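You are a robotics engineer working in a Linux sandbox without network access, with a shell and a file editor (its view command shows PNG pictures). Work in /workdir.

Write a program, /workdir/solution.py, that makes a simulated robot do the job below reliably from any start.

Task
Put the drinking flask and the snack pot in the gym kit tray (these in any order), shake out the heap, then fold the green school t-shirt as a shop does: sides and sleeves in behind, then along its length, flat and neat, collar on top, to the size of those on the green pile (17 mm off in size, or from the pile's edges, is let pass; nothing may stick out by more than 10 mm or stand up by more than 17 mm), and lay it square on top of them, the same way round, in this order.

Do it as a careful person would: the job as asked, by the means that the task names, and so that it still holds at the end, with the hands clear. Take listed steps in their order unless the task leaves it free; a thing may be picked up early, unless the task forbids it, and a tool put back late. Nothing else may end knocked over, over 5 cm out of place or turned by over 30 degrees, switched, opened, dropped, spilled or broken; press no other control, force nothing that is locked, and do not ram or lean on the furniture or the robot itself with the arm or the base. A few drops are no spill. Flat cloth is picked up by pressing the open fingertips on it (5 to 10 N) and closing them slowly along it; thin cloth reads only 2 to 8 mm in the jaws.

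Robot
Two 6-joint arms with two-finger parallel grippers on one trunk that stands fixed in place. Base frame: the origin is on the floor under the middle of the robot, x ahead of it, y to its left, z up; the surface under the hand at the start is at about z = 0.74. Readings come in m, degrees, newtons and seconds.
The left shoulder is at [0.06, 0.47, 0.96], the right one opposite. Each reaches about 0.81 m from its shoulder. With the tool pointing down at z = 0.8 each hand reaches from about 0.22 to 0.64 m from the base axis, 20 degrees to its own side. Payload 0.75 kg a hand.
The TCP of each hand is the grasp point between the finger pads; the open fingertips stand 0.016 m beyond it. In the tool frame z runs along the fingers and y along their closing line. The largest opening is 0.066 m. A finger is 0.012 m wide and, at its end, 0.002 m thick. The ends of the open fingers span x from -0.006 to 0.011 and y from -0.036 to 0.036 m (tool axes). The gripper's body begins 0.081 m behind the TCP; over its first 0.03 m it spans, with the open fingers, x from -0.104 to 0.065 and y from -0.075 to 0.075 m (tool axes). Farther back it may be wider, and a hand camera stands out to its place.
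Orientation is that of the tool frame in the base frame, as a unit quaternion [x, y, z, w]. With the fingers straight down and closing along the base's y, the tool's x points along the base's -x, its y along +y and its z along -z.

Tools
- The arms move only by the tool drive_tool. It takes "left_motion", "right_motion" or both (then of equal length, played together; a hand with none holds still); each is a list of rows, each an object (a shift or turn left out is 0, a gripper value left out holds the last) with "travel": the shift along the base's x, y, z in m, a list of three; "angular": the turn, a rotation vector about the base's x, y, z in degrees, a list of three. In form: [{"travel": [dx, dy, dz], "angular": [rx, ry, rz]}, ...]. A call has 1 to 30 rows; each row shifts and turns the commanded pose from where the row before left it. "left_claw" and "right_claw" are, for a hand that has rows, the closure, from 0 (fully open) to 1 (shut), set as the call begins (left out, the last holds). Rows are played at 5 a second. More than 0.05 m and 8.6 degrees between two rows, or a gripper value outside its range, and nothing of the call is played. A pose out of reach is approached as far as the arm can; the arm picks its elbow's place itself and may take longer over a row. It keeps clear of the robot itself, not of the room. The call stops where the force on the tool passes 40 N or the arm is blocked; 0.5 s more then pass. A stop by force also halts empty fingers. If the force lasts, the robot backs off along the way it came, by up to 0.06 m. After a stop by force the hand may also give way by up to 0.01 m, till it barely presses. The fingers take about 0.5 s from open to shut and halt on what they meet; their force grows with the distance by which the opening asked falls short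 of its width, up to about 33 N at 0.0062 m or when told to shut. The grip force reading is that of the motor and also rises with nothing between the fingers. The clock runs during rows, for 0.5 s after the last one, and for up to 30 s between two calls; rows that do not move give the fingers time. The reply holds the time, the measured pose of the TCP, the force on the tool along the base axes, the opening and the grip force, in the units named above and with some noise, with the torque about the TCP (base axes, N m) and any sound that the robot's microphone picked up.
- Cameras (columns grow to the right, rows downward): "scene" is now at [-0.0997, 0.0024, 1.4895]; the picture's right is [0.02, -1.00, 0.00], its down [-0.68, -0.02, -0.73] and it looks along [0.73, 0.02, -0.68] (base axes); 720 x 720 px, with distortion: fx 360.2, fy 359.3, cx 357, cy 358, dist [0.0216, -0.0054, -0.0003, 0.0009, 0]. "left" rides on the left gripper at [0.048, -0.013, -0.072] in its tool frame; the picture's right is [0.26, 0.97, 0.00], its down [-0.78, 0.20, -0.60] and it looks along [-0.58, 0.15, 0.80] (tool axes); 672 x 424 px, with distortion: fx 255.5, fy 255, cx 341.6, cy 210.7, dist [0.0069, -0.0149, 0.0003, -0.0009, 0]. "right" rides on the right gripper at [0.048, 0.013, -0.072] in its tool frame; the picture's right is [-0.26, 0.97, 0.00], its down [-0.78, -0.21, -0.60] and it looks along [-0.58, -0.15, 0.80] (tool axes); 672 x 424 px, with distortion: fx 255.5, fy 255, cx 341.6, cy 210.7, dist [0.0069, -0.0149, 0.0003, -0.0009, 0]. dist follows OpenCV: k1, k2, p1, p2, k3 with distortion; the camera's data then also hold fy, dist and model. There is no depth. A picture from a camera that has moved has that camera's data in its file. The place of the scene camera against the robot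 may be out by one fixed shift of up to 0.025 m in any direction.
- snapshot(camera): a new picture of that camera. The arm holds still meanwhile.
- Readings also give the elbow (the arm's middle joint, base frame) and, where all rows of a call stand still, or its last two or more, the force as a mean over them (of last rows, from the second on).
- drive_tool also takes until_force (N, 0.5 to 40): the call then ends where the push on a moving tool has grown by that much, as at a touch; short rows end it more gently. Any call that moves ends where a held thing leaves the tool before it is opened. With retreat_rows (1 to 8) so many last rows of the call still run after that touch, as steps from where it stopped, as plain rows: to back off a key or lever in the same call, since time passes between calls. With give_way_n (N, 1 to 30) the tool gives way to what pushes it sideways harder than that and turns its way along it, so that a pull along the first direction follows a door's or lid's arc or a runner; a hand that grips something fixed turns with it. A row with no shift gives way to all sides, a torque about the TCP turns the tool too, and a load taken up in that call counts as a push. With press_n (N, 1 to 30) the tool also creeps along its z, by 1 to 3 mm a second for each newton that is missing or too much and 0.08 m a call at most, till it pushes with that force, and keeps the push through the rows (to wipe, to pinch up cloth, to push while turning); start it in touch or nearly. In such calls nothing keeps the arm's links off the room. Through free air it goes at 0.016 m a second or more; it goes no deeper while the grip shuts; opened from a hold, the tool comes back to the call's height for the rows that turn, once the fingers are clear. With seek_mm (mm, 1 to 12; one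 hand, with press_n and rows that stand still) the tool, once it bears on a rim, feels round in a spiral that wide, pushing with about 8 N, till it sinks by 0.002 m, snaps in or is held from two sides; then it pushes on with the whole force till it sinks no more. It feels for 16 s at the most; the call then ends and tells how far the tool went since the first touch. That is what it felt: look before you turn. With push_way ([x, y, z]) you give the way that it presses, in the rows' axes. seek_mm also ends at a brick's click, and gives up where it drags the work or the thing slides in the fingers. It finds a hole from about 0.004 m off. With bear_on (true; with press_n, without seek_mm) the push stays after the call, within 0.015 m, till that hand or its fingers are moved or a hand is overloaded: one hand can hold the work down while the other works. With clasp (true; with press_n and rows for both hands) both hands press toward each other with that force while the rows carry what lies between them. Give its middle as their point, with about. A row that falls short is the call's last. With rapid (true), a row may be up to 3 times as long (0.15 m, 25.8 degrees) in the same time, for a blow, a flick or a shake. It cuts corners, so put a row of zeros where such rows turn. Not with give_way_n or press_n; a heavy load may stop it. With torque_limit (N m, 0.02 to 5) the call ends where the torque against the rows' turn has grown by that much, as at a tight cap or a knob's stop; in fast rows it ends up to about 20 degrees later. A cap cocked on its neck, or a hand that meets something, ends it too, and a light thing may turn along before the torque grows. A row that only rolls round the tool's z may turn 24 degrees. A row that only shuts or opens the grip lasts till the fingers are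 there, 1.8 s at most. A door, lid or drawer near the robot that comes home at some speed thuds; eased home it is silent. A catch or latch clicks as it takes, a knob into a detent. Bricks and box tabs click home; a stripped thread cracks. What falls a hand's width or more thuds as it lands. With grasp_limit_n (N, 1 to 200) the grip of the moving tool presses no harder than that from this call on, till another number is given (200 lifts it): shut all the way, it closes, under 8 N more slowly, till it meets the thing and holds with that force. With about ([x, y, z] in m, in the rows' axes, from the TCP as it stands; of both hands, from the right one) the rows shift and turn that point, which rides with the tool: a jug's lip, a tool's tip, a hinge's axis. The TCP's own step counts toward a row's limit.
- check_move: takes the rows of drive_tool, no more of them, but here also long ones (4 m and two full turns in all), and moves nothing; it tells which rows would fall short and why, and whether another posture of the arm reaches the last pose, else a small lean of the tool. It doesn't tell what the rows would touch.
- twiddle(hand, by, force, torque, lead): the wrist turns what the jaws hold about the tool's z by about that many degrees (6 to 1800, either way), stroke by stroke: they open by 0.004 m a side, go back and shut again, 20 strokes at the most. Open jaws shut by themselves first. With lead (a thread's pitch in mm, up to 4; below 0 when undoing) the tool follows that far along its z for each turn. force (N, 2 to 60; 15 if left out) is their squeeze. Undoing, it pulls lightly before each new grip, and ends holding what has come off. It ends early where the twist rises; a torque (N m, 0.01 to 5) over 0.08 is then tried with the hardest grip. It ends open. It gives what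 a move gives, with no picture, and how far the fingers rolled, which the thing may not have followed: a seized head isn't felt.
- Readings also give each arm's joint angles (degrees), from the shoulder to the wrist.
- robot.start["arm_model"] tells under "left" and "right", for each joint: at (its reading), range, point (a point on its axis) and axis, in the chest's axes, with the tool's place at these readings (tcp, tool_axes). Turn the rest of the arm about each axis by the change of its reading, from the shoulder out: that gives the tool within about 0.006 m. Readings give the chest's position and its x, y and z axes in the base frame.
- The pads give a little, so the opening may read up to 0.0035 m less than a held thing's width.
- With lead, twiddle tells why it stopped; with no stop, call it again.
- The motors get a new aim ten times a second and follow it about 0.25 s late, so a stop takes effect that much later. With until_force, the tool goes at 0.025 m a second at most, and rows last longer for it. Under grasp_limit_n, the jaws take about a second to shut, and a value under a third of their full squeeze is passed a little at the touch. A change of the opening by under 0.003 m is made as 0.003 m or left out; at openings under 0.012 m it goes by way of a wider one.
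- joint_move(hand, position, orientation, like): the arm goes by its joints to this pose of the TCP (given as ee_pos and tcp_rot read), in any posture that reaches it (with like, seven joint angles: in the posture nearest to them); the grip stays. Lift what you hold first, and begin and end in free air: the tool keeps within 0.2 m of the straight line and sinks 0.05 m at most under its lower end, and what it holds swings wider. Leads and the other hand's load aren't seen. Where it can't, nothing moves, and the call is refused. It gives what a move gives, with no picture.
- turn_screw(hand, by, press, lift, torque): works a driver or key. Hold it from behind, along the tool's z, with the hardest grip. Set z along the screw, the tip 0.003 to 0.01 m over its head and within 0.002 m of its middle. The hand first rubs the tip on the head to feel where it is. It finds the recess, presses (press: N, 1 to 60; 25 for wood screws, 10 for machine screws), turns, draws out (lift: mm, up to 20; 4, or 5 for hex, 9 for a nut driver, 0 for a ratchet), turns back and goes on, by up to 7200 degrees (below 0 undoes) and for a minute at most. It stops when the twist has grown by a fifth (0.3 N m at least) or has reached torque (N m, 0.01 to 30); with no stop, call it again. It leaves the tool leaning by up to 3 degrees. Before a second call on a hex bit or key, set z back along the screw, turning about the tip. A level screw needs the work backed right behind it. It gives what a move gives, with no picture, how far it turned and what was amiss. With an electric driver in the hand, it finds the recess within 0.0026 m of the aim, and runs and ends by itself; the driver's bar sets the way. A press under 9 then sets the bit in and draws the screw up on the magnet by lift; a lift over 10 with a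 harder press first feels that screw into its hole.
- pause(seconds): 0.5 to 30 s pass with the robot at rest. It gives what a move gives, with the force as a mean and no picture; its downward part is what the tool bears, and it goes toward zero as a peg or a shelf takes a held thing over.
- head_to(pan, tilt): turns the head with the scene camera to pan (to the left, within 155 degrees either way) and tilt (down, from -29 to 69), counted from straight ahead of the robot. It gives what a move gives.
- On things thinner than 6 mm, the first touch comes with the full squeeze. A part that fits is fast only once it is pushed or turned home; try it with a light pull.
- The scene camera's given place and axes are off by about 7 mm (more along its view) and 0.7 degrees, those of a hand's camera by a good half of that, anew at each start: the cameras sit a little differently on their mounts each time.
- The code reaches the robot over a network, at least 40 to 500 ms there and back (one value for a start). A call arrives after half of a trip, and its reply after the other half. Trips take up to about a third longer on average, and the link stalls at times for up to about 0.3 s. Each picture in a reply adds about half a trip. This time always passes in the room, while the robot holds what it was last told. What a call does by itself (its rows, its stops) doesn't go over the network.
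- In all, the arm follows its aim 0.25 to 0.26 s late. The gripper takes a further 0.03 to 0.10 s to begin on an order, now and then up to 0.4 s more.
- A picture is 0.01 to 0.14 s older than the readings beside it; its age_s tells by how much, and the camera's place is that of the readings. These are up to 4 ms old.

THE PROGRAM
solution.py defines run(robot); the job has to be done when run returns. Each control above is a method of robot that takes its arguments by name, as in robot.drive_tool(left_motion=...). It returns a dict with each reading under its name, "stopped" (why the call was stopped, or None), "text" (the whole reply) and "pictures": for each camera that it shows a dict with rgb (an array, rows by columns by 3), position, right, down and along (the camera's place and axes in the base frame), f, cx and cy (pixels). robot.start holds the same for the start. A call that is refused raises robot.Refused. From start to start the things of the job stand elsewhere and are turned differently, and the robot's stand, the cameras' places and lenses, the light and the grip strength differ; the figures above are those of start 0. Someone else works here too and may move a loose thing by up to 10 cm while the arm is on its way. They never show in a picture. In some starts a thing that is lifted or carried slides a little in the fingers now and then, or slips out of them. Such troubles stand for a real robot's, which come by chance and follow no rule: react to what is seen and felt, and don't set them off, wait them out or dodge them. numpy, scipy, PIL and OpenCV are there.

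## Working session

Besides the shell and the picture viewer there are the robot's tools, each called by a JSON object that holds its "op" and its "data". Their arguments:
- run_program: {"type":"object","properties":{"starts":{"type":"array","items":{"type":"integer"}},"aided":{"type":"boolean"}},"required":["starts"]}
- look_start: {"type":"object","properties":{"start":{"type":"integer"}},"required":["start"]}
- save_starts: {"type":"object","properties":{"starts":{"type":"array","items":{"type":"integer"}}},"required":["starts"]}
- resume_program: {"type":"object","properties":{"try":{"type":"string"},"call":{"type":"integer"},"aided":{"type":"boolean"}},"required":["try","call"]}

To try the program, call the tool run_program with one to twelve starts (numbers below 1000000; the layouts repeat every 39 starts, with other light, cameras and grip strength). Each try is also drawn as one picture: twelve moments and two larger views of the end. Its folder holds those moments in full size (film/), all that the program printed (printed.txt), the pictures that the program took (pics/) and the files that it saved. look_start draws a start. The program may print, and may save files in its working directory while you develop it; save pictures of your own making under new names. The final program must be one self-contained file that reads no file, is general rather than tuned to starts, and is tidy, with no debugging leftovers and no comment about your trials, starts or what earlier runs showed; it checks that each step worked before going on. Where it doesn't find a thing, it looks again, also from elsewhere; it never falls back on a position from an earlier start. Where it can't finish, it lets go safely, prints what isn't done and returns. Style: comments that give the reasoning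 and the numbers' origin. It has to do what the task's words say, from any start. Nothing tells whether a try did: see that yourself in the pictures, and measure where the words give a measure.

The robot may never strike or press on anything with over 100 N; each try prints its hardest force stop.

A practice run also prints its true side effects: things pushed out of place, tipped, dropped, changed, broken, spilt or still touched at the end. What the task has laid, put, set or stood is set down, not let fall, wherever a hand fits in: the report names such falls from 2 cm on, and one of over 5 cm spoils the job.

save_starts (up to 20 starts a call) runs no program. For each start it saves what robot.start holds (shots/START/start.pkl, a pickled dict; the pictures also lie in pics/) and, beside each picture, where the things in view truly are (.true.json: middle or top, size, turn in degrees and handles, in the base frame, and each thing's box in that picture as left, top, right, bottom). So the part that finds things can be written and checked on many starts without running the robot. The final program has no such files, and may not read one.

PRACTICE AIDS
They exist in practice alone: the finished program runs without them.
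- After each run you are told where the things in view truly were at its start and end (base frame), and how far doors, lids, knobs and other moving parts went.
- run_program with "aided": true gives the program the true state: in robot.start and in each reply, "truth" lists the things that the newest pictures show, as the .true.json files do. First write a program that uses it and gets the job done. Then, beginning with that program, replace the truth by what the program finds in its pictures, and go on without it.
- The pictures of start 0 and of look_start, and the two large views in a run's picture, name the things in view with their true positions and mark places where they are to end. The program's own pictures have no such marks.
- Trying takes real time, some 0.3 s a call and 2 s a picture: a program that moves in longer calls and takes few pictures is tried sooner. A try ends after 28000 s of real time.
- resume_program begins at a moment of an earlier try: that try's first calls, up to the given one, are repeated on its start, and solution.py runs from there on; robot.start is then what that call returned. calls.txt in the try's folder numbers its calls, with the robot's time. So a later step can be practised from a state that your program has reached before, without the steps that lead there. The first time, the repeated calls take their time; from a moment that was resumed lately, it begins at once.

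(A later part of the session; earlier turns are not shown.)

{"op": "run_program", "data": {"starts": [7,9,16,23,24,25,26,27,28,29,64,40], "aided": true}}

```text
start 7: the program ran to its end; ended at 482 s after 281 calls; force stops 1, the hardest at 43 N; side effects: none; picture: runs/051_start7/film.png
truly, at the start (base frame, m): drinking flask middle [0.66, -0.222, 0.797], turned -91.0 degrees; gym tray top [0.615, -0.348, 0.75], turned -91.0 degrees; snack pot middle [0.572, -0.22, 0.762], turned -91.0 degrees; green school t-shirt middle [0.46, 0.163, 0.774], its own corners (two of the hem, then the upper outer ends) [[0.467, 0.207, 0.741], [0.487, 0.157, 0.742], [0.469, 0.048, 0.741], [0.402, 0.203, 0.741]], the middle of its top edge [0.459, 0.133, 0.796], 18% lying open; folded green t-shirt middle [0.378, -0.295, 0.777], turned -90.0 degrees; folded green t-shirt middle [0.388, -0.293, 0.756], turned -93.0 degrees; pile board middle [0.478, -0.293, 0.743], turned -91.0 degrees; gym kit tray middle [0.615, -0.348, 0.761], turned -91.0 degrees
truly, at the end (base frame, m): drinking flask middle [0.646, -0.32, 0.801], turned -91.0 degrees; gym tray top [0.614, -0.351, 0.75], turned -92.0 degrees; snack pot middle [0.589, -0.361, 0.766], turned -91.0 degrees; green school t-shirt middle [0.37, -0.289, 0.799], its own corners (two of the hem, then the upper outer ends) [[0.448, -0.266, 0.794], [0.452, -0.31, 0.795], [0.407, -0.315, 0.795], [0.43, -0.316, 0.81]], the middle of its top edge [0.482, -0.281, 0.789], 29% lying open; folded green t-shirt middle [0.38, -0.291, 0.777], turned -85.0 degrees; folded green t-shirt middle [0.396, -0.293, 0.756], turned -88.0 degrees; pile board middle [0.478, -0.295, 0.743], turned -92.0 degrees;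 gym kit tray middle [0.614, -0.351, 0.761], turned -92.0 degrees
The fold has failed: the right hand cannot reach [ 0.681 -0.046  0.765].
Done.

start 9: the program ran to its end; ended at 243 s after 126 calls; force stops 0; side effects: none; picture: runs/051_start9/film.png
truly, at the start (base frame, m): drinking flask middle [0.648, -0.226, 0.797], turned -88.0 degrees; gym tray top [0.611, -0.355, 0.75], turned -88.0 degrees; snack pot middle [0.56, -0.23, 0.762], turned -88.0 degrees; green school t-shirt middle [0.46, 0.137, 0.774], its own corners (two of the hem, then the upper outer ends) [[0.453, 0.093, 0.741], [0.433, 0.143, 0.742], [0.45, 0.253, 0.741], [0.518, 0.097, 0.741]], the middle of its top edge [0.46, 0.167, 0.796], 18% lying open; folded green t-shirt middle [0.372, -0.317, 0.777], turned -86.0 degrees; folded green t-shirt middle [0.383, -0.311, 0.756], turned -89.0 degrees; pile board middle [0.471, -0.308, 0.743], turned -88.0 degrees; gym kit tray middle [0.611, -0.355, 0.761], turned -88.0 degrees
truly, at the end (base frame, m): drinking flask middle [0.644, -0.321, 0.801], turned -88.0 degrees; gym tray top [0.611, -0.355, 0.75], turned -88.0 degrees; snack pot middle [0.596, -0.364, 0.766], turned -86.0 degrees; green school t-shirt middle [0.389, 0.016, 0.747], its own corners (two of the hem, then the upper outer ends) [[0.608, 0.064, 0.749], [0.606, 0.011, 0.76], [0.277, 0.04, 0.764], [0.271, -0.041, 0.75]], the middle of its top edge [0.205, -0.014, 0.742], 50% lying open; folded green t-shirt middle [0.372, -0.317, 0.777], turned -86.0 degrees; folded green t-shirt middle [0.383, -0.311, 0.756], turned -89.0 degrees; pile board middle [0.471, -0.308, 0.743], turned -88.0 degrees; gym kit tray middle [0.611, -0.355, 0.761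], turned -88.0 degrees
The fold has failed: the right hand cannot reach [ 0.667 -0.029  0.765].
Stopped, as the right hand cannot reach [ 0.667 -0.029  0.765]. Not done: shake out the shirt, fold it and lay it on the pile; push the pile back to its place.

start 16: the program ran to its end; ended at 264 s after 154 calls; force stops 0; side effects: none; picture: runs/051_start16/film.png
truly, at the start (base frame, m): drinking flask middle [0.667, -0.238, 0.797], turned -91.0 degrees; gym tray top [0.623, -0.365, 0.75], turned -91.0 degrees; snack pot middle [0.579, -0.237, 0.762], turned -91.0 degrees; green school t-shirt middle [0.463, 0.159, 0.772], its own corners (two of the hem, then the upper outer ends) [[0.384, 0.155, 0.741], [0.456, 0.163, 0.741], [0.512, 0.061, 0.741], [0.408, 0.236, 0.741]], the middle of its top edge [0.547, 0.137, 0.745], 20% lying open; folded green t-shirt middle [0.385, -0.314, 0.777], turned -90.0 degrees; folded green t-shirt middle [0.395, -0.311, 0.756], turned -92.0 degrees; pile board middle [0.486, -0.311, 0.743], turned -91.0 degrees
truly, at the end (base frame, m): drinking flask middle [0.655, -0.337, 0.801], turned -91.0 degrees; gym tray top [0.621, -0.367, 0.75], turned -91.0 degrees; snack pot middle [0.592, -0.377, 0.766], turned -92.0 degrees; green school t-shirt middle [0.361, -0.306, 0.8], its own corners (two of the hem, then the upper outer ends) [[0.458, -0.282, 0.795], [0.436, -0.321, 0.792], [0.394, -0.412, 0.789], [0.36, -0.239, 0.802]], the middle of its top edge [0.477, -0.3, 0.789], 30% lying open; folded green t-shirt middle [0.375, -0.31, 0.777], turned -99.0 degrees; folded green t-shirt middle [0.387, -0.322, 0.756], turned -98.0 degrees; pile board middle [0.486, -0.311, 0.743], turned -91.0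 degrees; gym kit tray middle [0.621, -0.367, 0.761], turned -91.0 degrees
Done.

start 23: the program ran to its end; ended at 283 s after 156 calls; force stops 0; side effects: gym pile was pushed out of place; picture: runs/051_start23/film.png
truly, at the start (base frame, m): drinking flask middle [0.67, -0.241, 0.797], turned -93.0 degrees; gym tray top [0.622, -0.365, 0.75], turned -93.0 degrees; snack pot middle [0.582, -0.236, 0.762], turned -93.0 degrees; green school t-shirt middle [0.46, 0.163, 0.774], its own corners (two of the hem, then the upper outer ends) [[0.467, 0.207, 0.741], [0.487, 0.157, 0.742], [0.469, 0.048, 0.741], [0.402, 0.203, 0.741]], the middle of its top edge [0.459, 0.133, 0.796], 18% lying open; folded green t-shirt middle [0.387, -0.307, 0.777], turned -92.0 degrees; folded green t-shirt middle [0.397, -0.305, 0.756], turned -94.0 degrees; pile board middle [0.487, -0.307, 0.743], turned -93.0 degrees; gym kit tray middle [0.622, -0.365, 0.761], turned -93.0 degrees
truly, at the end (base frame, m): drinking flask middle [0.66, -0.336, 0.801], turned -93.0 degrees; gym tray top [0.622, -0.365, 0.75], turned -93.0 degrees; snack pot middle [0.601, -0.38, 0.766], turned -90.0 degrees; green school t-shirt middle [0.342, -0.01, 0.752], its own corners (two of the hem, then the upper outer ends) [[0.432, -0.014, 0.756], [0.4, -0.075, 0.745], [0.41, -0.015, 0.752], [0.36, 0.021, 0.755]], the middle of its top edge [0.454, -0.001, 0.756], 34% lying open; folded green t-shirt middle [0.369, -0.231, 0.777], turned -91.0 degrees; folded green t-shirt middle [0.394, -0.231, 0.756], turned -90.0 degrees; pile board middle [0.487, -0.307, 0.743], turned -93.0 degrees; gym kit tray middle [0.622, -0.365, 0.761], turned -93.0 degrees
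The fold has failed: the print on the chest does not show.
Stopped, as the print on the chest does not show. Not done: shake out the shirt, fold it and lay it on the pile; push the pile back to its place.

start 24: the program ran to its end; ended at 272 s after 152 calls; force stops 0; side effects: none; picture: runs/051_start24/film.png
truly, at the start (base frame, m): drinking flask middle [0.656, -0.233, 0.797], turned -88.0 degrees; gym tray top [0.619, -0.362, 0.75], turned -88.0 degrees; snack pot middle [0.568, -0.236, 0.762], turned -88.0 degrees; green school t-shirt middle [0.46, 0.163, 0.774], its own corners (two of the hem, then the upper outer ends) [[0.467, 0.207, 0.741], [0.487, 0.157, 0.742], [0.469, 0.047, 0.741], [0.402, 0.203, 0.741]], the middle of its top edge [0.459, 0.133, 0.796], 18% lying open; folded green t-shirt middle [0.379, -0.323, 0.777], turned -87.0 degrees; folded green t-shirt middle [0.391, -0.317, 0.756], turned -89.0 degrees; pile board middle [0.479, -0.315, 0.743], turned -88.0 degrees
truly, at the end (base frame, m): drinking flask middle [0.652, -0.33, 0.801], turned -88.0 degrees; gym tray top [0.619, -0.361, 0.75], turned -88.0 degrees; snack pot middle [0.597, -0.375, 0.766], turned -87.0 degrees; green school t-shirt middle [0.38, -0.321, 0.799], its own corners (two of the hem, then the upper outer ends) [[0.448, -0.291, 0.797], [0.458, -0.331, 0.795], [0.432, -0.386, 0.797], [0.369, -0.279, 0.803]], the middle of its top edge [0.492, -0.291, 0.789], 31% lying open; folded green t-shirt middle [0.39, -0.318, 0.777], turned -74.0 degrees; folded green t-shirt middle [0.409, -0.309, 0.756], turned -74.0 degrees; pile board middle [0.479, -0.315, 0.743], turned -88.0 degrees; gym kit tray middle [0.619, -0.361, 0.761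], turned -88.0 degrees
Done.

start 25: the program ran to its end; ended at 258 s after 142 calls; force stops 1, the hardest at 40 N; side effects: none; picture: runs/051_start25/film.png
truly, at the start (base frame, m): drinking flask middle [0.66, -0.23, 0.797], turned -89.0 degrees; gym tray top [0.62, -0.357, 0.75], turned -89.0 degrees; snack pot middle [0.572, -0.231, 0.762], turned -89.0 degrees; green school t-shirt middle [0.463, 0.159, 0.772], its own corners (two of the hem, then the upper outer ends) [[0.384, 0.155, 0.741], [0.456, 0.163, 0.741], [0.512, 0.061, 0.741], [0.408, 0.236, 0.741]], the middle of its top edge [0.547, 0.137, 0.745], 20% lying open; folded green t-shirt middle [0.381, -0.314, 0.777], turned -88.0 degrees; folded green t-shirt middle [0.391, -0.309, 0.756], turned -90.0 degrees; pile board middle [0.481, -0.308, 0.743], turned -89.0 degrees; gym kit tray middle [0.62, -0.357, 0.761], turned -89.0 degrees
truly, at the end (base frame, m): drinking flask middle [0.655, -0.324, 0.801], turned -89.0 degrees; gym tray top [0.62, -0.357, 0.75], turned -89.0 degrees; snack pot middle [0.597, -0.371, 0.766], turned -89.0 degrees; green school t-shirt middle [0.57, 0.036, 0.753], its own corners (two of the hem, then the upper outer ends) [[0.636, 0.059, 0.749], [0.628, 0.033, 0.753], [0.606, -0.026, 0.75], [0.626, 0.092, 0.754]], the middle of its top edge [0.689, 0.024, 0.742], 31% lying open; folded green t-shirt middle [0.385, -0.285, 0.777], turned -89.0 degrees; folded green t-shirt middle [0.392, -0.288, 0.756], turned -90.0 degrees; pile board middle [0.481, -0.308, 0.743], turned -89.0 degrees; gym kit tray middle [0.62, -0.357, 0.761], turned -89.0 degrees
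The fold has failed: a move was stopped: stopped in row 12 (right hand): the force on the tool passed its limit at 40 N (the readings are from after the stop); the commanded pose is now the measured one.
Stopped, as a move was stopped: stopped in row 12 (right hand): the force on the tool passed its limit at 40 N (the readings are from after the stop); the commanded pose is now the measured one. Not done: shake out the shirt, fold it and lay it on the pile; push the pile back to its place.

start 26: the program ran to its end; ended at 506 s after 249 calls; force stops 0; side effects: gym pile was pushed out of place; picture: runs/051_start26/film.png
truly, at the start (base frame, m): drinking flask middle [0.659, -0.213, 0.797], turned -88.0 degrees; gym tray top [0.622, -0.342, 0.75], turned -88.0 degrees; snack pot middle [0.571, -0.217, 0.762], turned -88.0 degrees; green school t-shirt middle [0.457, 0.141, 0.772], its own corners (two of the hem, then the upper outer ends) [[0.536, 0.145, 0.741], [0.464, 0.137, 0.741], [0.408, 0.239, 0.741], [0.512, 0.064, 0.741]], the middle of its top edge [0.373, 0.163, 0.745], 21% lying open; folded green t-shirt middle [0.382, -0.304, 0.777], turned -86.0 degrees; folded green t-shirt middle [0.394, -0.298, 0.756], turned -89.0 degrees; pile board middle [0.482, -0.296, 0.743], turned -88.0 degrees; gym kit tray middle [0.622, -0.342, 0.761], turned -88.0 degrees
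truly, at the end (base frame, m): drinking flask middle [0.64, -0.306, 0.801], turned -88.0 degrees; gym tray top [0.62, -0.345, 0.75], turned -86.0 degrees; snack pot middle [0.603, -0.365, 0.766], turned -86.0 degrees; green school t-shirt middle [0.572, 0.036, 0.754], its own corners (two of the hem, then the upper outer ends) [[0.641, 0.035, 0.746], [0.651, 0.008, 0.751], [0.589, -0.042, 0.747], [0.575, 0.119, 0.745]], the middle of its top edge [0.693, 0.028, 0.742], 30% lying open; folded green t-shirt middle [0.387, -0.228, 0.777], turned -90.0 degrees; folded green t-shirt middle [0.395, -0.229, 0.756], turned -90.0 degrees; pile board middle [0.482, -0.296, 0.743], turned -88.0 degrees; gym kit tray middle [0.62, -0.345, 0.761], turned -86.0 degrees
The fold has failed: the right hand cannot reach [ 0.695 -0.068  0.772].
The fold has failed: the pile does not slide.
Stopped, as the pile does not slide. Not done: shake out the shirt, fold it and lay it on the pile; push the pile back to its place.

start 27: the program ran to its end; ended at 263 s after 138 calls; force stops 1, the hardest at 40 N; side effects: none; picture: runs/051_start27/film.png
truly, at the start (base frame, m): drinking flask middle [0.671, -0.224, 0.797], turned -91.0 degrees; gym tray top [0.628, -0.351, 0.75], turned -91.0 degrees; snack pot middle [0.583, -0.223, 0.762], turned -91.0 degrees; green school t-shirt middle [0.457, 0.141, 0.772], its own corners (two of the hem, then the upper outer ends) [[0.536, 0.146, 0.741], [0.464, 0.137, 0.741], [0.408, 0.239, 0.741], [0.512, 0.064, 0.741]], the middle of its top edge [0.373, 0.163, 0.745], 21% lying open; folded green t-shirt middle [0.39, -0.301, 0.777], turned -89.0 degrees; folded green t-shirt middle [0.4, -0.297, 0.756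], turned -92.0 degrees; pile board middle [0.49, -0.297, 0.743], turned -91.0 degrees; gym kit tray middle [0.628, -0.351, 0.761], turned -91.0 degrees
truly, at the end (base frame, m): drinking flask middle [0.664, -0.316, 0.801], turned -92.0 degrees; gym tray top [0.628, -0.349, 0.75], turned -90.0 degrees; snack pot middle [0.604, -0.361, 0.766], turned -89.0 degrees; green school t-shirt middle [0.377, -0.289, 0.8], its own corners (two of the hem, then the upper outer ends) [[0.454, -0.275, 0.797], [0.451, -0.294, 0.801], [0.408, -0.252, 0.801], [0.356, -0.216, 0.796]], the middle of its top edge [0.49, -0.278, 0.789], 29% lying open; folded green t-shirt middle [0.39, -0.289, 0.777], turned -84.0 degrees; folded green t-shirt middle [0.405, -0.288, 0.756], turned -86.0 degrees; pile board middle [0.49, -0.297, 0.743], turned -91.0 degrees; gym kit tray middle [0.628, -0.349, 0.761], turned -90.0 degrees
Done.

start 28: the program ran to its end; ended at 270 s after 157 calls; force stops 0; side effects: none; picture: runs/051_start28/film.png
truly, at the start (base frame, m): drinking flask middle [0.667, -0.251, 0.797], turned -94.0 degrees; gym tray top [0.616, -0.375, 0.75], turned -94.0 degrees; snack pot middle [0.579, -0.245, 0.762], turned -94.0 degrees; green school t-shirt middle [0.463, 0.159, 0.772], its own corners (two of the hem, then the upper outer ends) [[0.384, 0.155, 0.741], [0.456, 0.163, 0.741], [0.512, 0.061, 0.741], [0.408, 0.236, 0.741]], the middle of its top edge [0.547, 0.137, 0.745], 20% lying open; folded green t-shirt middle [0.382, -0.311, 0.777], turned -93.0 degrees; folded green t-shirt middle [0.392, -0.311, 0.756], turned -95.0 degrees; pile board middle [0.482, -0.313, 0.743], turned -94.0 degrees
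truly, at the end (base frame, m): drinking flask middle [0.655, -0.347, 0.801], turned -98.0 degrees; gym tray top [0.615, -0.375, 0.75], turned -94.0 degrees; snack pot middle [0.59, -0.387, 0.766], turned -95.0 degrees; green school t-shirt middle [0.365, -0.309, 0.799], its own corners (two of the hem, then the upper outer ends) [[0.457, -0.29, 0.798], [0.431, -0.33, 0.793], [0.415, -0.385, 0.798], [0.385, -0.233, 0.797]], the middle of its top edge [0.48, -0.342, 0.788], 31% lying open; folded green t-shirt middle [0.371, -0.31, 0.777], turned -105.0 degrees; folded green t-shirt middle [0.381, -0.318, 0.756], turned -103.0 degrees; pile board middle [0.482, -0.313, 0.743], turned -94.0 degrees; gym kit tray middle [0.615, -0.375, 0.761], turned -94.0 degrees
Done.

start 29: the program ran to its end; ended at 251 s after 141 calls; force stops 0; side effects: none; picture: runs/051_start29/film.png
truly, at the start (base frame, m): drinking flask middle [0.653, -0.224, 0.797], turned -88.0 degrees; gym tray top [0.616, -0.352, 0.75], turned -88.0 degrees; snack pot middle [0.565, -0.227, 0.762], turned -88.0 degrees; green school t-shirt middle [0.457, 0.141, 0.772], its own corners (two of the hem, then the upper outer ends) [[0.536, 0.145, 0.741], [0.464, 0.137, 0.741], [0.408, 0.239, 0.741], [0.512, 0.064, 0.741]], the middle of its top edge [0.373, 0.163, 0.745], 21% lying open; folded green t-shirt middle [0.376, -0.313, 0.777], turned -87.0 degrees; folded green t-shirt middle [0.388, -0.307, 0.756], turned -89.0 degrees; pile board middle [0.476, -0.305, 0.743], turned -88.0 degrees; gym kit tray middle [0.616, -0.352, 0.761], turned -88.0 degrees; striped face towel middle [0.816, -0.339, 0.764], its own corners [[0.881, -0.231, 0.743], [0.812, -0.385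, 0.742], [0.855, -0.449, 0.743], [0.73, -0.205, 0.746]], 28% lying open
truly, at the end (base frame, m): drinking flask middle [0.649, -0.317, 0.801], turned -88.0 degrees; gym tray top [0.616, -0.352, 0.75], turned -88.0 degrees; snack pot middle [0.594, -0.361, 0.766], turned -87.0 degrees; green school t-shirt middle [0.35, -0.3, 0.799], its own corners (two of the hem, then the upper outer ends) [[0.434, -0.26, 0.798], [0.431, -0.317, 0.796], [0.403, -0.264, 0.798], [0.328, -0.228, 0.797]], the middle of its top edge [0.463, -0.302, 0.789], 29% lying open; folded green t-shirt middle [0.372, -0.302, 0.777], turned -87.0 degrees; folded green t-shirt middle [0.385, -0.306, 0.756], turned -90.0 degrees; pile board middle [0.476, -0.305, 0.743], turned -88.0 degrees; gym kit tray middle [0.616, -0.352, 0.761], turned -88.0 degrees
Done.

start 64: the program ran to its end; ended at 242 s after 136 calls; force stops 0; side effects: none; picture: runs/051_start64/film.png
truly, at the start (base frame, m): drinking flask middle [0.66, -0.23, 0.797], turned -89.0 degrees; gym tray top [0.62, -0.358, 0.75], turned -89.0 degrees; snack pot middle [0.572, -0.231, 0.762], turned -89.0 degrees; green school t-shirt middle [0.463, 0.159, 0.772], its own corners (two of the hem, then the upper outer ends) [[0.384, 0.155, 0.741], [0.456, 0.163, 0.741], [0.512, 0.061, 0.741], [0.408, 0.236, 0.741]], the middle of its top edge [0.547, 0.137, 0.745], 20% lying open; folded green t-shirt middle [0.381, -0.315, 0.777], turned -88.0 degrees; folded green t-shirt middle [0.391, -0.31, 0.756], turned -90.0 degrees; pile board middle [0.481, -0.308, 0.743], turned -89.0 degrees; gym kit tray middle [0.62, -0.358, 0.761], turned -89.0 degrees
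truly, at the end (base frame, m): drinking flask middle [0.652, -0.326, 0.801], turned -89.0 degrees; gym tray top [0.62, -0.358, 0.75], turned -89.0 degrees; snack pot middle [0.598, -0.374, 0.766], turned -95.0 degrees; green school t-shirt middle [0.38, 0.123, 0.753], its own corners (two of the hem, then the upper outer ends) [[0.342, -0.105, 0.756], [0.378, -0.071, 0.768], [0.362, 0.261, 0.76], [0.491, 0.186, 0.748]], the middle of its top edge [0.398, 0.303, 0.742], 40% lying open; folded green t-shirt middle [0.381, -0.315, 0.777], turned -88.0 degrees; folded green t-shirt middle [0.391, -0.31, 0.756], turned -90.0 degrees; pile board middle [0.481, -0.308, 0.743], turned -89.0 degrees; gym kit tray middle [0.62, -0.358, 0.761], turned -89.0 degrees
The fold has failed: the first side does not fold.
Stopped, as the first side does not fold. Not done: shake out the shirt, fold it and lay it on the pile; push the pile back to its place.

start 40: the program ran to its end; ended at 284 s after 139 calls; force stops 2, the hardest at 40 N; side effects: gym pile was pushed out of place; picture: runs/051_start40/film.png
truly, at the start (base frame, m): drinking flask middle [0.671, -0.233, 0.797], turned -92.0 degrees; gym tray top [0.625, -0.359, 0.75], turned -92.0 degrees; snack pot middle [0.583, -0.231, 0.762], turned -92.0 degrees; green school t-shirt middle [0.46, 0.163, 0.774], its own corners (two of the hem, then the upper outer ends) [[0.467, 0.207, 0.741], [0.487, 0.157, 0.742], [0.469, 0.048, 0.741], [0.402, 0.203, 0.741]], the middle of its top edge [0.459, 0.133, 0.796], 18% lying open; folded green t-shirt middle [0.389, -0.305, 0.777], turned -90.0 degrees
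truly, at the end (base frame, m): drinking flask middle [0.658, -0.327, 0.801], turned -92.0 degrees; gym tray top [0.625, -0.359, 0.75], turned -92.0 degrees; snack pot middle [0.598, -0.367, 0.766], turned -91.0 degrees; green school t-shirt middle [0.312, -0.025, 0.753], its own corners (two of the hem, then the upper outer ends) [[0.379, -0.036, 0.748], [0.374, -0.066, 0.748], [0.332, -0.097, 0.749], [0.319, 0.022, 0.749]], the middle of its top edge [0.43, -0.034, 0.742], 30% lying open; folded green t-shirt middle [0.384, -0.225, 0.777], turned -86.0 degrees; folded green t-shirt middle [0.398, -0.23, 0.756], turned -90.0 degrees; pile board middle [0.489, -0.303, 0.743], turned -92.0 degrees; gym kit tray middle [0.625, -0.359, 0.761], turned -92.0 degrees
The fold has failed: the print on the chest does not show.
Stopped, as the print on the chest does not show. Not done: shake out the shirt, fold it and lay it on the pile; push the pile back to its place.
```

```bash
cd /workdir; for s in 7 9 16 23 24 25 26 27 28 29 64 40; do echo "=== $s"; grep -v '^\[\|  pic\|  locate\|^SAG\|^ONE\|^strip\|^found\|^clear\|^NEXT\|  sun\|  edge' runs/051_start$s/log.txt | cut -c1-200; done
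```

```text
=== 7
FLAT False [0.479, 0.254, -102.226] astray 0.2 crease [0.156 0.152 0.148 0.148 0.141 0.141 0.135] print 1342
FLAT True [0.416, 0.275, -98.457] astray 0.0 crease [0.083 0.082 0.081 0.082 0.082 0.086 0.09 ] print 0
SIDE2 [-0.005  0.147]
SIDE2 [0.313 0.248]
STRIP [  0.427   0.283 -99.059] 0.431 [0.175 0.181 0.183 0.184 0.182 0.185 0.185]
STRIP [6.66000e-01 3.20000e-02 1.83326e+02] 0.431 [0.155 0.171 0.178 0.184 0.181 0.18  0.177]
HEM [0.647 0.03  3.326] half 0.078
TROUBLE the right hand cannot reach [ 0.681 -0.046  0.765]
AGAIN
FLAT False [0.482, 0.259, -102.837] astray 0.03 crease [0.155 0.147 0.142 0.139 0.132 0.132 0.133] print 1037
FLAT True [0.399, 0.279, -96.431] astray 0.02 crease [0.08  0.077 0.079 0.08  0.085 0.089 0.093] print 0
SIDE2 [0.001 0.152]
SIDE2 [0.311 0.244]
STRIP [  0.414   0.282 -98.294] 0.428 [0.172 0.178 0.177 0.178 0.18  0.188 0.188]
STRIP [6.62000e-01 3.50000e-02 1.84319e+02] 0.423 [0.167 0.171 0.173 0.178 0.177 0.183 0.187]
HEM [0.638 0.028 4.319] half 0.082
PACKET [0.466 0.009 6.312] 0.223 [0.189 0.188 0.188 0.19  0.191 0.192 0.193] sun [-0.102  0.001] 1427
PACKET [0.467 0.009 6.322] 0.223 [0.19  0.189 0.188 0.189 0.191 0.191 0.193] sun [-0.102  0.001] 1416
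END below [ 0.357 -0.218  4.025] goal [ 0.357 -0.217  4.025] end [ 0.287 -0.225  4.244] half 0.081 skew 0.2
STEER -0.0294 -0.0056 0.3
STEER 0.001 0.0002 1.5
CHECK print 1387 [0.002 0.005] 3.9 beyond [-0.022 -0.004 -0.013 -0.005]
LAID shirt [0.364, -0.224, 0.799] [[0.258, -0.142, 0.802], [0.282, -0.32, 0.801], [0.469, -0.315, 0.804], [0.459, -0.121, 0.805]] 0.82
LAID pile [([0.373, -0.227, 0.777], -86.0), ([0.388, -0.231, 0.756], -90.0)]
BACK [ 0.007 -0.064  1.009] of 0.067
END shirt [0.37, -0.289, 0.799] [[0.263, -0.209, 0.803], [0.29, -0.387, 0.801], [0.477, -0.377, 0.803], [0.465, -0.184, 0.804]] 0.82
END pile [([0.38, -0.291, 0.777], -85.0), ([0.396, -0.293, 0.756], -88.0)]
=== 9
FLAT False [0.486, 0.263, -103.809] astray 0.11 crease [0.14  0.149 0.138 0.135 0.128 0.129 0.127] print 1110
FLAT True [0.422, 0.268, -100.535] astray 0.16 crease [0.089 0.077 0.069 0.079 0.082 0.087 0.087] print 0
SIDE2 [-0.002  0.146]
SIDE2 [0.315 0.248]
STRIP [   0.44     0.284 -101.87 ] 0.432 [0.178 0.17  0.167 0.182 0.181 0.185 0.182]
STRIP [6.59000e-01 4.10000e-02 1.84631e+02] 0.426 [0.175 0.167 0.169 0.175 0.179 0.18  0.18 ]
HEM [0.631 0.048 4.631] half 0.079
TROUBLE the right hand cannot reach [ 0.667 -0.029  0.765]
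=== 16
FLAT True [0.431, -0.123, 93.397] astray 0.0 crease [0.154 0.154 0.152 0.149 0.144 0.146 0.143] print 0
FLAT False [0.398, -0.106, 91.382] astray 0.05 crease [0.143 0.137 0.134 0.129 0.123 0.126 0.126] print 1236
FLAT True [0.338, -0.113, 87.473] astray 0.06 crease [0.077 0.078 0.082 0.082 0.085 0.087 0.09 ] print 0
SIDE2 [-0.008 -0.147]
SIDE2 [ 0.309 -0.24 ]
STRIP [ 0.346 -0.124 85.32 ] 0.43 [0.165 0.173 0.178 0.177 0.18  0.182 0.185]
STRIP [6.45000e-01 1.60000e-02 1.75227e+02] 0.415 [0.169 0.168 0.169 0.177 0.177 0.178 0.181]
HEM [ 0.63   0.013 -4.773] half 0.079
PACKET [ 0.468  0.039 -7.245] 0.219 [0.189 0.19  0.192 0.196 0.198 0.192 0.196] sun [-0.108 -0.007] 1021
PACKET [ 0.468  0.039 -7.397] 0.219 [0.189 0.19  0.192 0.196 0.198 0.19  0.196] sun [-0.107 -0.005] 988
END below [ 0.362 -0.221 -2.587] goal [ 0.36  -0.226 -2.587] end [ 0.295 -0.219 -3.1  ] half 0.083 skew -0.5
STEER -0.024 -0.0006 2.6
STEER -0.008 -0.0009 0.3
STEER -0.002 0.0004 0.2
CHECK print 1121 [-0.003  0.006] 2.6 beyond [-0.019  0.003 -0.011  0.001]
LAID shirt [0.368, -0.224, 0.8] [[0.268, -0.142, 0.803], [0.275, -0.313, 0.813], [0.478, -0.321, 0.801], [0.45, -0.112, 0.796]] 0.821
LAID pile [([0.382, -0.227, 0.777], -92.0), ([0.394, -0.234, 0.756], -91.0)]
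BACK [-0.006 -0.081 -5.86 ] of 0.083
END shirt [0.361, -0.306, 0.8] [[0.258, -0.382, 0.813], [0.459, -0.416, 0.801], [0.46, -0.212, 0.8], [0.276, -0.208, 0.81]] 0.821
END pile [([0.375, -0.31, 0.777], -99.0), ([0.387, -0.322, 0.756], -98.0)]
=== 23
FLAT False [0.415, -0.092, 93.079] astray 0.02 crease [0.143 0.144 0.144 0.143 0.138 0.137 0.13 ] print 1407
FLAT True [0.344, -0.107, 88.052] astray 0.02 crease [0.08  0.08  0.078 0.082 0.083 0.084 0.089] print 41
SIDE2 [-0.006 -0.154]
SIDE2 [ 0.311 -0.245]
STRIP [ 0.363 -0.113 87.204] 0.425 [0.169 0.171 0.177 0.182 0.179 0.181 0.183]
STRIP [6.57000e-01 8.00000e-03 1.70918e+02] 0.416 [0.176 0.176 0.179 0.181 0.179 0.183 0.183]
STRIP [6.55000e-01 3.80000e-02 1.82361e+02] 0.41 [0.177 0.179 0.177 0.178 0.174 0.176 0.182]
HEM [0.626 0.049 2.361] half 0.08
PACKET [ 0.456  0.07  -4.797] 0.232 [0.198 0.2   0.2   0.199 0.197 0.198 0.2  ] sun [-0.105 -0.003] 1155
PACKET [ 0.456  0.07  -4.77 ] 0.231 [0.198 0.2   0.2   0.199 0.197 0.198 0.2  ] sun [-0.105 -0.003] 1154
MISSED ['left']
MISSED ['left']
END below [ 0.366 -0.222  4.407] goal [ 0.371 -0.225  4.407] end [ 0.293 -0.23   2.692] half 0.086 skew -1.7
TROUBLE the print on the chest does not show
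=== 24
FLAT False [0.41, -0.1, 90.206] astray 0.08 crease [0.133 0.133 0.139 0.142 0.142 0.144 0.144] print 1425
FLAT True [0.354, -0.099, 89.868] astray 0.11 crease [0.089 0.085 0.083 0.083 0.085 0.085 0.09 ] print 0
SIDE2 [-0.012 -0.151]
SIDE2 [ 0.318 -0.241]
STRIP [ 0.364 -0.114 88.367] 0.428 [0.163 0.171 0.178 0.182 0.183 0.189 0.191]
STRIP [6.54000e-01 2.80000e-02 1.77642e+02] 0.418 [0.167 0.17  0.178 0.183 0.184 0.187 0.192]
HEM [ 0.638  0.026 -2.358] half 0.085
PACKET [ 0.471  0.043 -3.443] 0.221 [0.19  0.192 0.194 0.197 0.197 0.198 0.201] sun [-0.1   -0.008] 1222
PACKET [ 0.471  0.043 -3.415] 0.221 [0.19  0.192 0.194 0.197 0.197 0.198 0.201] sun [-0.101 -0.008] 1224
END below [ 0.355 -0.223 11.422] goal [ 0.356 -0.231 11.422] end [ 0.287 -0.237 10.984] half 0.082 skew -0.4
STEER -0.0349 0.0081 0.9
STEER 0.0012 -0.0002 1.1
CHECK print 1296 [0.003 0.001] -0.9 beyond [-0.024 -0.003 -0.012  0.008]
LAID shirt [0.35, -0.228, 0.799] [[0.24, -0.157, 0.797], [0.265, -0.331, 0.807], [0.477, -0.307, 0.805], [0.431, -0.107, 0.801]] 0.819
LAID pile [([0.362, -0.226, 0.777], -79.0), ([0.381, -0.216, 0.753], -79.0)]
BACK [ 0.03  -0.093  6.576] of 0.099
END shirt [0.38, -0.321, 0.799] [[0.264, -0.26, 0.798], [0.304, -0.431, 0.806], [0.512, -0.389, 0.804], [0.45, -0.193, 0.801]] 0.82
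END pile [([0.39, -0.318, 0.777], -74.0), ([0.409, -0.309, 0.756], -74.0)]
=== 25
FLAT True [0.436, -0.087, 94.294] astray 0.05 crease [0.17  0.166 0.162 0.156 0.146 0.144 0.14 ] print 0
FLAT False [0.399, -0.095, 91.584] astray 0.23 crease [0.135 0.13  0.128 0.123 0.119 0.124 0.126] print 1100
FLAT True [0.342, -0.099, 87.924] astray 0.24 crease [0.078 0.077 0.08  0.082 0.085 0.086 0.091] print 0
SIDE2 [-0.01  -0.146]
SIDE2 [ 0.312 -0.242]
STRIP [ 0.364 -0.11  87.836] 0.434 [0.172 0.174 0.179 0.182 0.183 0.186 0.188]
STRIP [6.47000e-01 2.30000e-02 1.75784e+02] 0.424 [0.177 0.179 0.182 0.181 0.18  0.182 0.187]
MISSED ['left']
MISSED ['left']
HEM [ 0.625  0.028 -4.216] half 0.082
PACKET [ 0.46   0.052 -7.517] 0.228 [0.191 0.191 0.196 0.199 0.199 0.2   0.206] sun [-0.105 -0.017] 1370
TROUBLE a move was stopped: stopped in row 12 (right hand): the force on the tool passed its limit at 40 N (the readings are from after the stop); the commanded pose is now the measured one
=== 26
FLAT False [0.433, -0.124, 93.79] astray 0.14 crease [0.156 0.15  0.152 0.15  0.148 0.149 0.145] print 1463
FLAT True [0.373, -0.088, 93.875] astray 0.11 crease [0.103 0.096 0.095 0.092 0.091 0.087 0.085] print 0
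SIDE2 [-0.012 -0.153]
SIDE2 [ 0.317 -0.245]
STRIP [ 0.365 -0.101 88.805] 0.426 [0.17  0.176 0.18  0.182 0.18  0.181 0.174]
STRIP [6.63000e-01 3.00000e-02 1.78325e+02] 0.434 [0.174 0.178 0.18  0.184 0.18  0.178 0.175]
HEM [ 0.649  0.027 -1.675] half 0.077
TROUBLE the right hand cannot reach [ 0.695 -0.068  0.772]
FLAT True [0.482, 0.246, -101.526] astray 0.03 crease [0.157 0.16  0.158 0.149 0.143 0.144 0.144] print 0
FLAT False [0.46, 0.259, -100.853] astray 0.32 crease [0.138 0.133 0.128 0.121 0.12  0.119 0.122] print 1476
FLAT True [0.405, 0.282, -97.808] astray 0.22 crease [0.084 0.084 0.081 0.082 0.084 0.089 0.093] print 1
SIDE2 [-0.012  0.149]
SIDE2 [0.308 0.241]
STRIP [  0.421   0.297 -97.652] 0.434 [0.173 0.177 0.177 0.179 0.179 0.183 0.189]
STRIP [6.54000e-01 3.50000e-02 1.82272e+02] 0.43 [0.174 0.176 0.181 0.181 0.18  0.185 0.187]
HEM [0.64  0.032 2.272] half 0.082
PACKET [0.467 0.034 0.088] 0.225 [0.188 0.188 0.19  0.194 0.194 0.198 0.198] sun [-0.112  0.007] 1005
TROUBLE the pile does not slide
=== 27
FLAT False [0.415, -0.103, 91.599] astray 0.0 crease [0.143 0.144 0.138 0.138 0.139 0.141 0.142] print 1351
FLAT True [0.345, -0.102, 89.266] astray 0.14 crease [0.086 0.085 0.084 0.084 0.085 0.084 0.084] print 0
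SIDE2 [-0.011 -0.153]
SIDE2 [ 0.315 -0.245]
STRIP [ 0.354 -0.115 87.388] 0.426 [0.166 0.176 0.183 0.185 0.185 0.185 0.185]
STRIP [6.61000e-01 2.00000e-02 1.76394e+02] 0.426 [0.164 0.172 0.177 0.182 0.18  0.182 0.183]
HEM [ 0.639  0.019 -3.606] half 0.08
PACKET [ 0.47   0.039 -4.785] 0.226 [0.188 0.189 0.191 0.192 0.187 0.187 0.187] sun [-0.104 -0.006] 1295
PACKET [ 0.471  0.039 -4.94 ] 0.226 [0.187 0.19  0.191 0.192 0.187 0.187 0.187] sun [-0.105 -0.006] 1296
END below [ 0.37  -0.223  5.584] goal [ 0.372 -0.229  5.584] end [ 0.299 -0.233  6.308] half 0.078 skew 0.7
STEER -0.0309 0.002 2.0
STEER 0.001 -0.0001 -0.7
CHECK print 1230 [ 0.001 -0.002] -1.2 beyond [-0.017 -0.008 -0.012 -0.002]
LAID shirt [0.37, -0.23, 0.8] [[0.268, -0.154, 0.803], [0.287, -0.331, 0.808], [0.492, -0.306, 0.81], [0.457, -0.127, 0.803]] 0.821
LAID pile [([0.384, -0.23, 0.777], -85.0), ([0.399, -0.23, 0.756], -87.0)]
BACK [ 0.006 -0.059  0.98 ] of 0.069
END shirt [0.377, -0.289, 0.8] [[0.272, -0.215, 0.803], [0.295, -0.392, 0.808], [0.5, -0.364, 0.81], [0.462, -0.185, 0.803]] 0.821
END pile [([0.39, -0.289, 0.777], -84.0), ([0.405, -0.288, 0.756], -86.0)]
=== 28
FLAT True [0.405, -0.09, 91.518] astray 0.17 crease [0.17  0.16  0.147 0.141 0.132 0.134 0.129] print 0
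FLAT False [0.398, -0.093, 91.251] astray 0.24 crease [0.136 0.135 0.13  0.129 0.125 0.126 0.123] print 1258
FLAT True [0.335, -0.102, 87.217] astray 0.15 crease [0.078 0.081 0.084 0.085 0.089 0.092 0.094] print 0
SIDE2 [-0.008 -0.146]
SIDE2 [ 0.314 -0.237]
STRIP [ 0.353 -0.117 88.622] 0.432 [0.168 0.176 0.182 0.186 0.19  0.193 0.196]
STRIP [6.53000e-01 3.40000e-02 1.78528e+02] 0.426 [0.174 0.18  0.182 0.185 0.187 0.191 0.194]
HEM [ 0.635  0.03  -1.472] half 0.086
PACKET [0.461 0.033 0.339] 0.227 [0.196 0.202 0.202 0.204 0.202 0.206 0.208] sun [-0.113 -0.015] 1326
PACKET [0.461 0.034 0.177] 0.227 [0.196 0.2   0.202 0.204 0.202 0.206 0.208] sun [-0.113 -0.015] 1322
END below [ 0.378 -0.224 -5.713] goal [ 0.378 -0.239 -5.713] end [ 0.306 -0.221 -6.317] half 0.087 skew -0.6
STEER -0.025 -0.0005 -1.1
STEER -0.0008 -0.0011 -0.0
CHECK print 1373 [0.003 0.004] 7.1 beyond [-0.014 -0.002 -0.008  0.001]
LAID shirt [0.384, -0.222, 0.799] [[0.278, -0.301, 0.803], [0.485, -0.335, 0.802], [0.482, -0.129, 0.792], [0.297, -0.121, 0.8]] 0.819
LAID pile [([0.389, -0.225, 0.777], -97.0), ([0.398, -0.236, 0.756], -96.0)]
BACK [-0.02  -0.086 -7.598] of 0.083
END shirt [0.365, -0.309, 0.799] [[0.249, -0.371, 0.803], [0.449, -0.435, 0.802], [0.474, -0.229, 0.788], [0.293, -0.197, 0.802]] 0.82
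END pile [([0.371, -0.31, 0.777], -105.0), ([0.381, -0.318, 0.756], -103.0)]
=== 29
FLAT False [0.414, -0.112, 90.877] astray 0.0 crease [0.143 0.144 0.143 0.139 0.143 0.145 0.144] print 1456
FLAT True [0.344, -0.101, 89.275] astray 0.14 crease [0.086 0.083 0.083 0.084 0.081 0.081 0.082] print 0
SIDE2 [-0.006 -0.151]
SIDE2 [ 0.317 -0.245]
STRIP [ 0.354 -0.114 86.762] 0.426 [0.168 0.18  0.184 0.184 0.184 0.184 0.189]
STRIP [6.52000e-01 3.70000e-02 1.82158e+02] 0.421 [0.168 0.175 0.181 0.182 0.183 0.184 0.184]
HEM [0.635 0.03  2.158] half 0.082
PACKET [0.469 0.022 3.366] 0.205 [0.191 0.19  0.19  0.192 0.191 0.191 0.195] sun [-0.099 -0.011] 1251
PACKET [0.469 0.022 3.576] 0.205 [0.191 0.19  0.19  0.191 0.191 0.189 0.195] sun [-0.099 -0.011] 1234
END below [ 0.349 -0.214  6.053] goal [ 0.341 -0.226  6.053] end [ 0.288 -0.22   5.854] half 0.082 skew -0.2
STEER -0.043 -0.0076 2.1
STEER -0.0022 -0.0018 0.8
CHECK print 1293 [0.004 0.003] 0.0 beyond [-0.034 -0.006 -0.012 -0.005]
LAID shirt [0.345, -0.223, 0.799] [[0.237, -0.146, 0.801], [0.264, -0.323, 0.808], [0.465, -0.311, 0.798], [0.425, -0.111, 0.797]] 0.818
LAID pile [([0.367, -0.223, 0.777], -83.0), ([0.382, -0.226, 0.756], -86.0)]
BACK [ 4.000e-03 -7.500e-02 -4.467e+00] of 0.084
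END shirt [0.35, -0.3, 0.799] [[0.248, -0.216, 0.801], [0.262, -0.394, 0.807], [0.464, -0.396, 0.798], [0.438, -0.195, 0.796]] 0.818
END pile [([0.372, -0.302, 0.777], -87.0), ([0.385, -0.306, 0.756], -90.0)]
=== 64
FLAT False [0.418, -0.125, 92.135] astray 0.16 crease [0.15  0.146 0.144 0.144 0.141 0.142 0.14 ] print 264
FLAT False [0.335, -0.103, 87.098] astray 0.0 crease [0.071 0.07  0.07  0.073 0.076 0.08  0.083] print 728
FLAT False [0.347, -0.108, 89.375] astray 0.04 crease [0.086 0.085 0.084 0.082 0.083 0.083 0.084] print 581
FLAT False [0.339, -0.092, 88.989] astray 0.41 crease [0.061 0.082 0.081 0.08  0.079 0.08  0.08 ] print 531
FLAT False [0.25, -0.111, 80.033] astray 0.25 crease [-0.014 -0.007 -0.005  0.002  0.013  0.034  0.058] print 301
TROUBLE the first side does not fold
=== 40
FLAT False [0.429, -0.1, 92.951] astray 0.13 crease [0.155 0.15  0.149 0.148 0.147 0.147 0.148] print 1416
FLAT True [0.345, -0.106, 87.081] astray 0.16 crease [0.086 0.085 0.085 0.087 0.09  0.092 0.099] print 0
SIDE2 [-0.013 -0.15 ]
SIDE2 [ 0.318 -0.245]
STRIP [ 0.355 -0.117 86.406] 0.427 [0.167 0.17  0.181 0.18  0.187 0.188 0.191]
STRIP [6.56000e-01 2.50000e-02 1.77689e+02] 0.421 [0.166 0.171 0.177 0.181 0.182 0.186 0.187]
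HEM [ 0.64   0.024 -2.311] half 0.082
PACKET [ 0.47   0.044 -4.404] 0.225 [0.188 0.189 0.191 0.192 0.193 0.191 0.194] sun [-0.095  0.   ] 1411
PACKET [ 0.47   0.044 -4.354] 0.225 [0.188 0.189 0.191 0.192 0.192 0.191 0.194] sun [-0.095  0.   ] 1410
END below [ 0.365 -0.215  3.508] goal [ 0.366 -0.215  3.508] end [ 0.294 -0.219  4.405] half 0.081 skew 0.9
STEER -0.0409 0.0019 2.1
STEER 0.0028 -0.0038 -1.7
STEER 0.0018 -0.0037 -1.8
TROUBLE the print on the chest does not show
```

```bash
cd /workdir; python3 /tmp/t/fin.py 51:7,51:16,51:24,51:27,51:28,51:29 3
```

```text
(no output)
```

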